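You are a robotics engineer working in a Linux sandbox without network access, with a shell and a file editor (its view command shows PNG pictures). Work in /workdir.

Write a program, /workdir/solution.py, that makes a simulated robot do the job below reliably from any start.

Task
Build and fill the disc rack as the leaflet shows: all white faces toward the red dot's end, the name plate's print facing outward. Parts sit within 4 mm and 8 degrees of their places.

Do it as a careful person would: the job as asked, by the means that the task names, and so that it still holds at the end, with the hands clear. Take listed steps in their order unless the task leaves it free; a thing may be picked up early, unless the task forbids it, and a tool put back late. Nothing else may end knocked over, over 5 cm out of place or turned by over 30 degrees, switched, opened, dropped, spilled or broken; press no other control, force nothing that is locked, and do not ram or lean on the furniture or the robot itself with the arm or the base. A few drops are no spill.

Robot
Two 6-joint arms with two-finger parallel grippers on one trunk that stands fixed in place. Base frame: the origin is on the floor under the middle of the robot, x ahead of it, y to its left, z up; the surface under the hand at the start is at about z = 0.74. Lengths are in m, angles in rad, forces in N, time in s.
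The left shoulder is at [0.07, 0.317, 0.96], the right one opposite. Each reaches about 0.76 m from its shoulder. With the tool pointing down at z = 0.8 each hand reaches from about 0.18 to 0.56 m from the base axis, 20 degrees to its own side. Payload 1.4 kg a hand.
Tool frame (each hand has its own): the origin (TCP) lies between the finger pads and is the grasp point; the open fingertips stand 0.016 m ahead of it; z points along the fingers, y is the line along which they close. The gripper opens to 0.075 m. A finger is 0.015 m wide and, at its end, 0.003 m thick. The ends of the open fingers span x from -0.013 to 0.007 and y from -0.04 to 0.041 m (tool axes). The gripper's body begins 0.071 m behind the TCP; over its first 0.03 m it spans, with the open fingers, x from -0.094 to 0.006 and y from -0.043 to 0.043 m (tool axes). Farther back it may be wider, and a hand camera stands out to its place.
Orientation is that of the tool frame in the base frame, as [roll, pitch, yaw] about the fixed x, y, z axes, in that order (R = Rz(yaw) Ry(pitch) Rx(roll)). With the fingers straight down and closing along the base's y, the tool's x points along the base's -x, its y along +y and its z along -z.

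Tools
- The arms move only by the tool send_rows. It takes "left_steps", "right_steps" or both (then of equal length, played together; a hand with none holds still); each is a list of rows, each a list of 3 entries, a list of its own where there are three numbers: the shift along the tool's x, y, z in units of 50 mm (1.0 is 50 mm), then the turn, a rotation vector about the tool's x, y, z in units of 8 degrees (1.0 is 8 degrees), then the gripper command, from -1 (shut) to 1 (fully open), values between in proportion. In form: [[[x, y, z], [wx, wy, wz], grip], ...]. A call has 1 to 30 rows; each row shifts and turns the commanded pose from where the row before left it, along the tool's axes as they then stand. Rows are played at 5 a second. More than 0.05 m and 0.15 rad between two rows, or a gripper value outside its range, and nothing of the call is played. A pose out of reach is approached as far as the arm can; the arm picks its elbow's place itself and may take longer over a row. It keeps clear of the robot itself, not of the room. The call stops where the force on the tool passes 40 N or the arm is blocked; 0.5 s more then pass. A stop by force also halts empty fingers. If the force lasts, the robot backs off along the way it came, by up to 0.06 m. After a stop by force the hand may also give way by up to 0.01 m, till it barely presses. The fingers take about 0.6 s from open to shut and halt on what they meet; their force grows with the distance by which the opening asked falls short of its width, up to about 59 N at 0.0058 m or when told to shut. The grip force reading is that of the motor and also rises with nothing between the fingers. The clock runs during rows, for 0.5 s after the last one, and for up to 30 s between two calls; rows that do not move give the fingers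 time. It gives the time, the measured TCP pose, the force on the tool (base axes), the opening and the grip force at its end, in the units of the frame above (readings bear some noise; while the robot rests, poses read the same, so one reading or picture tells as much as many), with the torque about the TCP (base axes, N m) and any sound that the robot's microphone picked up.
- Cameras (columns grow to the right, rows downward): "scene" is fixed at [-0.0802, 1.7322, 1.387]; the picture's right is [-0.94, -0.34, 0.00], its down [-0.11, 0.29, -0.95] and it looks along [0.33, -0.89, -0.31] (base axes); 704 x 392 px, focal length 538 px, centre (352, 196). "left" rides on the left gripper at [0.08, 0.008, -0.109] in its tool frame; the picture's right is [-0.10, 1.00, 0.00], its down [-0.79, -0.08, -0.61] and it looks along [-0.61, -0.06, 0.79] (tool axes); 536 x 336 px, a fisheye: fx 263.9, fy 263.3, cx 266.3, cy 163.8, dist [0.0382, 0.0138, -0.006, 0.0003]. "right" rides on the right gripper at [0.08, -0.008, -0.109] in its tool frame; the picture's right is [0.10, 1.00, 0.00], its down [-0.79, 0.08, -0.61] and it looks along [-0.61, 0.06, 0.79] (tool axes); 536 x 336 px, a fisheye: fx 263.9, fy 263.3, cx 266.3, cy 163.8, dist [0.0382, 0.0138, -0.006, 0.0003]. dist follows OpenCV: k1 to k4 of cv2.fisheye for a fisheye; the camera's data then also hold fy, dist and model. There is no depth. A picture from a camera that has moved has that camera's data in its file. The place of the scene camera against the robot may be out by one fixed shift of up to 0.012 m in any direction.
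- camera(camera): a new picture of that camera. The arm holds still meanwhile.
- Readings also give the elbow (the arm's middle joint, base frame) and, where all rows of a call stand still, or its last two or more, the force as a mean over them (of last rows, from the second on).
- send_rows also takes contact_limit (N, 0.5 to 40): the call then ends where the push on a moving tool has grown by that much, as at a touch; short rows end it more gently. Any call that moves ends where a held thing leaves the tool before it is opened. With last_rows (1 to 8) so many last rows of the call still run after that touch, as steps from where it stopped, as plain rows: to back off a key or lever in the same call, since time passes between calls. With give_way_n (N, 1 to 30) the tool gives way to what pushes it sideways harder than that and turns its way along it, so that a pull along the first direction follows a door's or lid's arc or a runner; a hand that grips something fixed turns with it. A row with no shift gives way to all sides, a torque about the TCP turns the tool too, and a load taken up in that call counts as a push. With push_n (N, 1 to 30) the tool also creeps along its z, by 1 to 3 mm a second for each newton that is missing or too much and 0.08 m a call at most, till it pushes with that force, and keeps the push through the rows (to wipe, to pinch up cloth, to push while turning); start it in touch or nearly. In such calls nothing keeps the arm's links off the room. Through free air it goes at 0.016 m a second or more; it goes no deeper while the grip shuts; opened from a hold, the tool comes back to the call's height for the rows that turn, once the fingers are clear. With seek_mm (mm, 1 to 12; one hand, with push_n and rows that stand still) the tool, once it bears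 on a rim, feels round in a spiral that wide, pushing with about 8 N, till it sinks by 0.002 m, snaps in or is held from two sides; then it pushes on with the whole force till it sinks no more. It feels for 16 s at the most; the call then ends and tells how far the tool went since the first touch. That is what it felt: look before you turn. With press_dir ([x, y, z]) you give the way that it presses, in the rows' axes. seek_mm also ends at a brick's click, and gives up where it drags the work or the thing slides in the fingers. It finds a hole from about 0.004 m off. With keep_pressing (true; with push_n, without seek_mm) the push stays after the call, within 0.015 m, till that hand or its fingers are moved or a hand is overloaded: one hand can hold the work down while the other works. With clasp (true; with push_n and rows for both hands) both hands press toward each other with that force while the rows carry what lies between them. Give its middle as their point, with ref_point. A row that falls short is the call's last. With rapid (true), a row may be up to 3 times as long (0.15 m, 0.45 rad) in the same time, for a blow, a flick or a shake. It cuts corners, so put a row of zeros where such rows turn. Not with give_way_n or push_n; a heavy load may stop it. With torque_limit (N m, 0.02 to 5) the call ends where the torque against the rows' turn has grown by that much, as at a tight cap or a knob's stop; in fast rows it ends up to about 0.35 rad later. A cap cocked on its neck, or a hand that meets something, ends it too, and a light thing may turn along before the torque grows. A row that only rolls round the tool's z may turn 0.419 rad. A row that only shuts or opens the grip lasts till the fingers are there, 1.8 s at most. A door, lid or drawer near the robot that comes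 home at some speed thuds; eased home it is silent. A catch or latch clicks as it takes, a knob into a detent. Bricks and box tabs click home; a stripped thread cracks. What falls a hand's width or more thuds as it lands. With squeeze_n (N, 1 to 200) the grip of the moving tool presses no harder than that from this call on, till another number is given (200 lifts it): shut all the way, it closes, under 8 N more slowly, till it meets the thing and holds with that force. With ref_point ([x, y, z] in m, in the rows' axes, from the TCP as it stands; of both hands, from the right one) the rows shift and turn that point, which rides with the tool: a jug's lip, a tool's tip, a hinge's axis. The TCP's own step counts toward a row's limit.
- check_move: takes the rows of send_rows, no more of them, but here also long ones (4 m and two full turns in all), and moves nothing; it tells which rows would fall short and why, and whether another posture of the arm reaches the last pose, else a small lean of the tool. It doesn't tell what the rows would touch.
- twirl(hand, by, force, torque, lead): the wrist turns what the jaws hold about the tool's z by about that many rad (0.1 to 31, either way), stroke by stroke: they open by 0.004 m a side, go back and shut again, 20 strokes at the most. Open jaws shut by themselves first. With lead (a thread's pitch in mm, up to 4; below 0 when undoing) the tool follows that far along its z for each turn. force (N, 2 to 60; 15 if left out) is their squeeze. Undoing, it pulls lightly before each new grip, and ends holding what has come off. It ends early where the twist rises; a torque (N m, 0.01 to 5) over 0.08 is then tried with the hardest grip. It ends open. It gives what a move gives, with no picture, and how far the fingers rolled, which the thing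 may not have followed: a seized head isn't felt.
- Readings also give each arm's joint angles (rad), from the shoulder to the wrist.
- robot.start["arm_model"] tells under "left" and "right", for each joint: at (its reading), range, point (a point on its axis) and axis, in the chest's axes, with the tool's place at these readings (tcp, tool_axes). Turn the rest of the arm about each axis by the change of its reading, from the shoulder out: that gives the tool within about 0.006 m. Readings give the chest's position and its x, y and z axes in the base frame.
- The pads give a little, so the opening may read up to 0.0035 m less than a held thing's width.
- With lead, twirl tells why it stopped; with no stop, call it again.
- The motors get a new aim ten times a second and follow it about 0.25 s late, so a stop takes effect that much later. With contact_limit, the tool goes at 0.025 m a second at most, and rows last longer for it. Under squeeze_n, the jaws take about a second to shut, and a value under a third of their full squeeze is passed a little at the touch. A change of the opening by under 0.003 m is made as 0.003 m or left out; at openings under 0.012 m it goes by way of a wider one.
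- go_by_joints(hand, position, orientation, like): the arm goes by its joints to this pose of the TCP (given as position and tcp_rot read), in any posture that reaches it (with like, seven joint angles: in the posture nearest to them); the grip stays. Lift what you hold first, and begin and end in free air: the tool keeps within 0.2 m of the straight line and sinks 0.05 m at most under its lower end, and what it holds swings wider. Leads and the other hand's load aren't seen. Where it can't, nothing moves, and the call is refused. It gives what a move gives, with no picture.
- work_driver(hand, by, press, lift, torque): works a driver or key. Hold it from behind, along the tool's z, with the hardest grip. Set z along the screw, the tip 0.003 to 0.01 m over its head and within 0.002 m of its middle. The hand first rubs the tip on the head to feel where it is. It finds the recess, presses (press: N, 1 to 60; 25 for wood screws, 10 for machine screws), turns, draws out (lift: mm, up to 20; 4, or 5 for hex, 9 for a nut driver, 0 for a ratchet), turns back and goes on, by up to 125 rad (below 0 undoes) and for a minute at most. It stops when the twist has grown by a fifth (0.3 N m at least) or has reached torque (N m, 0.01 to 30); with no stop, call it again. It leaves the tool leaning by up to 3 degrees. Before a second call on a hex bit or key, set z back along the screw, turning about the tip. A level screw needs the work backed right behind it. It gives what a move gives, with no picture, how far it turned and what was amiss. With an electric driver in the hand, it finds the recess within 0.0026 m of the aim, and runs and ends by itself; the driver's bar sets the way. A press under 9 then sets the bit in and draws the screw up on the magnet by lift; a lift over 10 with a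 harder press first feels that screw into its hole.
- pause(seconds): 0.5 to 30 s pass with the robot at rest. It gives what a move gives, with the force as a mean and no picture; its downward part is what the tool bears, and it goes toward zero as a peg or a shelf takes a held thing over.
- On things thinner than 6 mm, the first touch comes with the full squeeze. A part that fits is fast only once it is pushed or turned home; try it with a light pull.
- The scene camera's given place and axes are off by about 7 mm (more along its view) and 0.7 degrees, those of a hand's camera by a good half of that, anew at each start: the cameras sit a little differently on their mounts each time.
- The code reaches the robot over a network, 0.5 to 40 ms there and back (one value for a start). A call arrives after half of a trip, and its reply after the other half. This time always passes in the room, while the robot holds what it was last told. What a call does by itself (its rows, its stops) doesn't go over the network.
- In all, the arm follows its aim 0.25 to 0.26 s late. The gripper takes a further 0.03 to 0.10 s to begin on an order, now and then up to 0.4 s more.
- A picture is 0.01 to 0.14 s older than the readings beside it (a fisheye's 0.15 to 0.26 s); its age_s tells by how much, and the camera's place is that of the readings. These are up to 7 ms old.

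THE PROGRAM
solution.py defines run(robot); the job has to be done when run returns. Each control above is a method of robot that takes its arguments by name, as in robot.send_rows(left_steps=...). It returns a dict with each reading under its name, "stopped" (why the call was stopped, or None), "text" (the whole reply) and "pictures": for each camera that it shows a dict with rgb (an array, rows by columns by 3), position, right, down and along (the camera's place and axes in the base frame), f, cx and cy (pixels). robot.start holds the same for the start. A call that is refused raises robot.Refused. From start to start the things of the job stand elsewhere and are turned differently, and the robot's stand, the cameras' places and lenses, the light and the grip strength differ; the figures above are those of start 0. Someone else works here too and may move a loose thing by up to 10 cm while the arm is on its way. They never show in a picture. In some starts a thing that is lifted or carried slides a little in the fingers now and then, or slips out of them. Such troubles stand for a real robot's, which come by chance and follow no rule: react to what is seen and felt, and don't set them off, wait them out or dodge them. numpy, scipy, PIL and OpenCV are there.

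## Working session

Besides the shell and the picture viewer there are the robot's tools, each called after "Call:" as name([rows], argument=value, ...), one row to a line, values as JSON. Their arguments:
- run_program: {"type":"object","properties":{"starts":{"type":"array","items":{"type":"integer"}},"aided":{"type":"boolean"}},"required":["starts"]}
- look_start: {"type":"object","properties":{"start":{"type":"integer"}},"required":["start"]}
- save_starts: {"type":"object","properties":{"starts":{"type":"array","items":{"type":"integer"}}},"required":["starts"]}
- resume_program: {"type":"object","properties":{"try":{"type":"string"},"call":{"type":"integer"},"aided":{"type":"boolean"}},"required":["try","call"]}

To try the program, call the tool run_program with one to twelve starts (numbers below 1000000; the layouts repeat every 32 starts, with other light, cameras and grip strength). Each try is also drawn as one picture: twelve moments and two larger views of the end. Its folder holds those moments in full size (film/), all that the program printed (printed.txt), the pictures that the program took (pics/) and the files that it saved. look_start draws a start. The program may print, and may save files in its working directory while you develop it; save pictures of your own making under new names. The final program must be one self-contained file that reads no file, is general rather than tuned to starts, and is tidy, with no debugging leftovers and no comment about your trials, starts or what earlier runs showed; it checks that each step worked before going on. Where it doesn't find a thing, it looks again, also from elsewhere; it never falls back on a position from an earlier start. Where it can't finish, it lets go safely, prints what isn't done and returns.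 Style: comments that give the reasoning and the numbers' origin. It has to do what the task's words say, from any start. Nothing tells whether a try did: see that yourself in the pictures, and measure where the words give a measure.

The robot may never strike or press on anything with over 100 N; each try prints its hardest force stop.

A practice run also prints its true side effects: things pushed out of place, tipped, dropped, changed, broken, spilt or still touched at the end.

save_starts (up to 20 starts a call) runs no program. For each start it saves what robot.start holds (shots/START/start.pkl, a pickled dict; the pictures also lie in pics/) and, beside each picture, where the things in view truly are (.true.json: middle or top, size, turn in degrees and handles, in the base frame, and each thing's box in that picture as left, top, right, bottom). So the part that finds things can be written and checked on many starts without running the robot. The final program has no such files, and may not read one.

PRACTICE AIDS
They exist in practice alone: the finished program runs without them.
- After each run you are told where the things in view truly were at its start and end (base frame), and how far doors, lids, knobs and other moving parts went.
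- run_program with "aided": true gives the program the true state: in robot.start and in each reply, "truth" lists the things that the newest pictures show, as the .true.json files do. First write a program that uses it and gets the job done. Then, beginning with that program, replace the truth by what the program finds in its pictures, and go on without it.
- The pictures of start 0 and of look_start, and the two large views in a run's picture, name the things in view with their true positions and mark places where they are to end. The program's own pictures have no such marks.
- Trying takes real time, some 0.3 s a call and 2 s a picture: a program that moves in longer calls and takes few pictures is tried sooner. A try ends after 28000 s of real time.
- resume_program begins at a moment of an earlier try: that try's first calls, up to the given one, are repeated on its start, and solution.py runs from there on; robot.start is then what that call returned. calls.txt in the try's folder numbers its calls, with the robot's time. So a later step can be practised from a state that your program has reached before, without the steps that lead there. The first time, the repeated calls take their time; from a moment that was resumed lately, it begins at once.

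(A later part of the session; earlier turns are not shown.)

View /workdir/v/c.png

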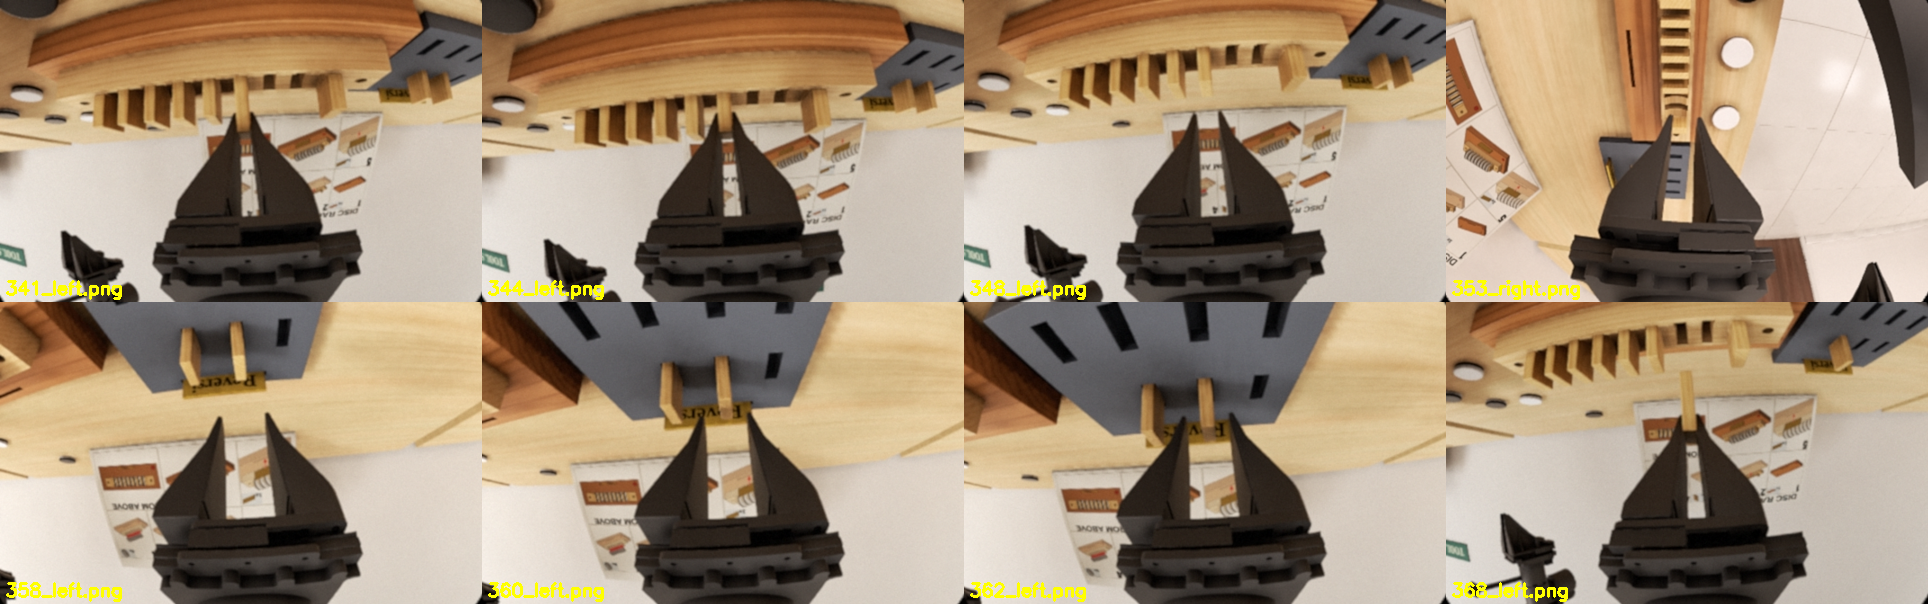

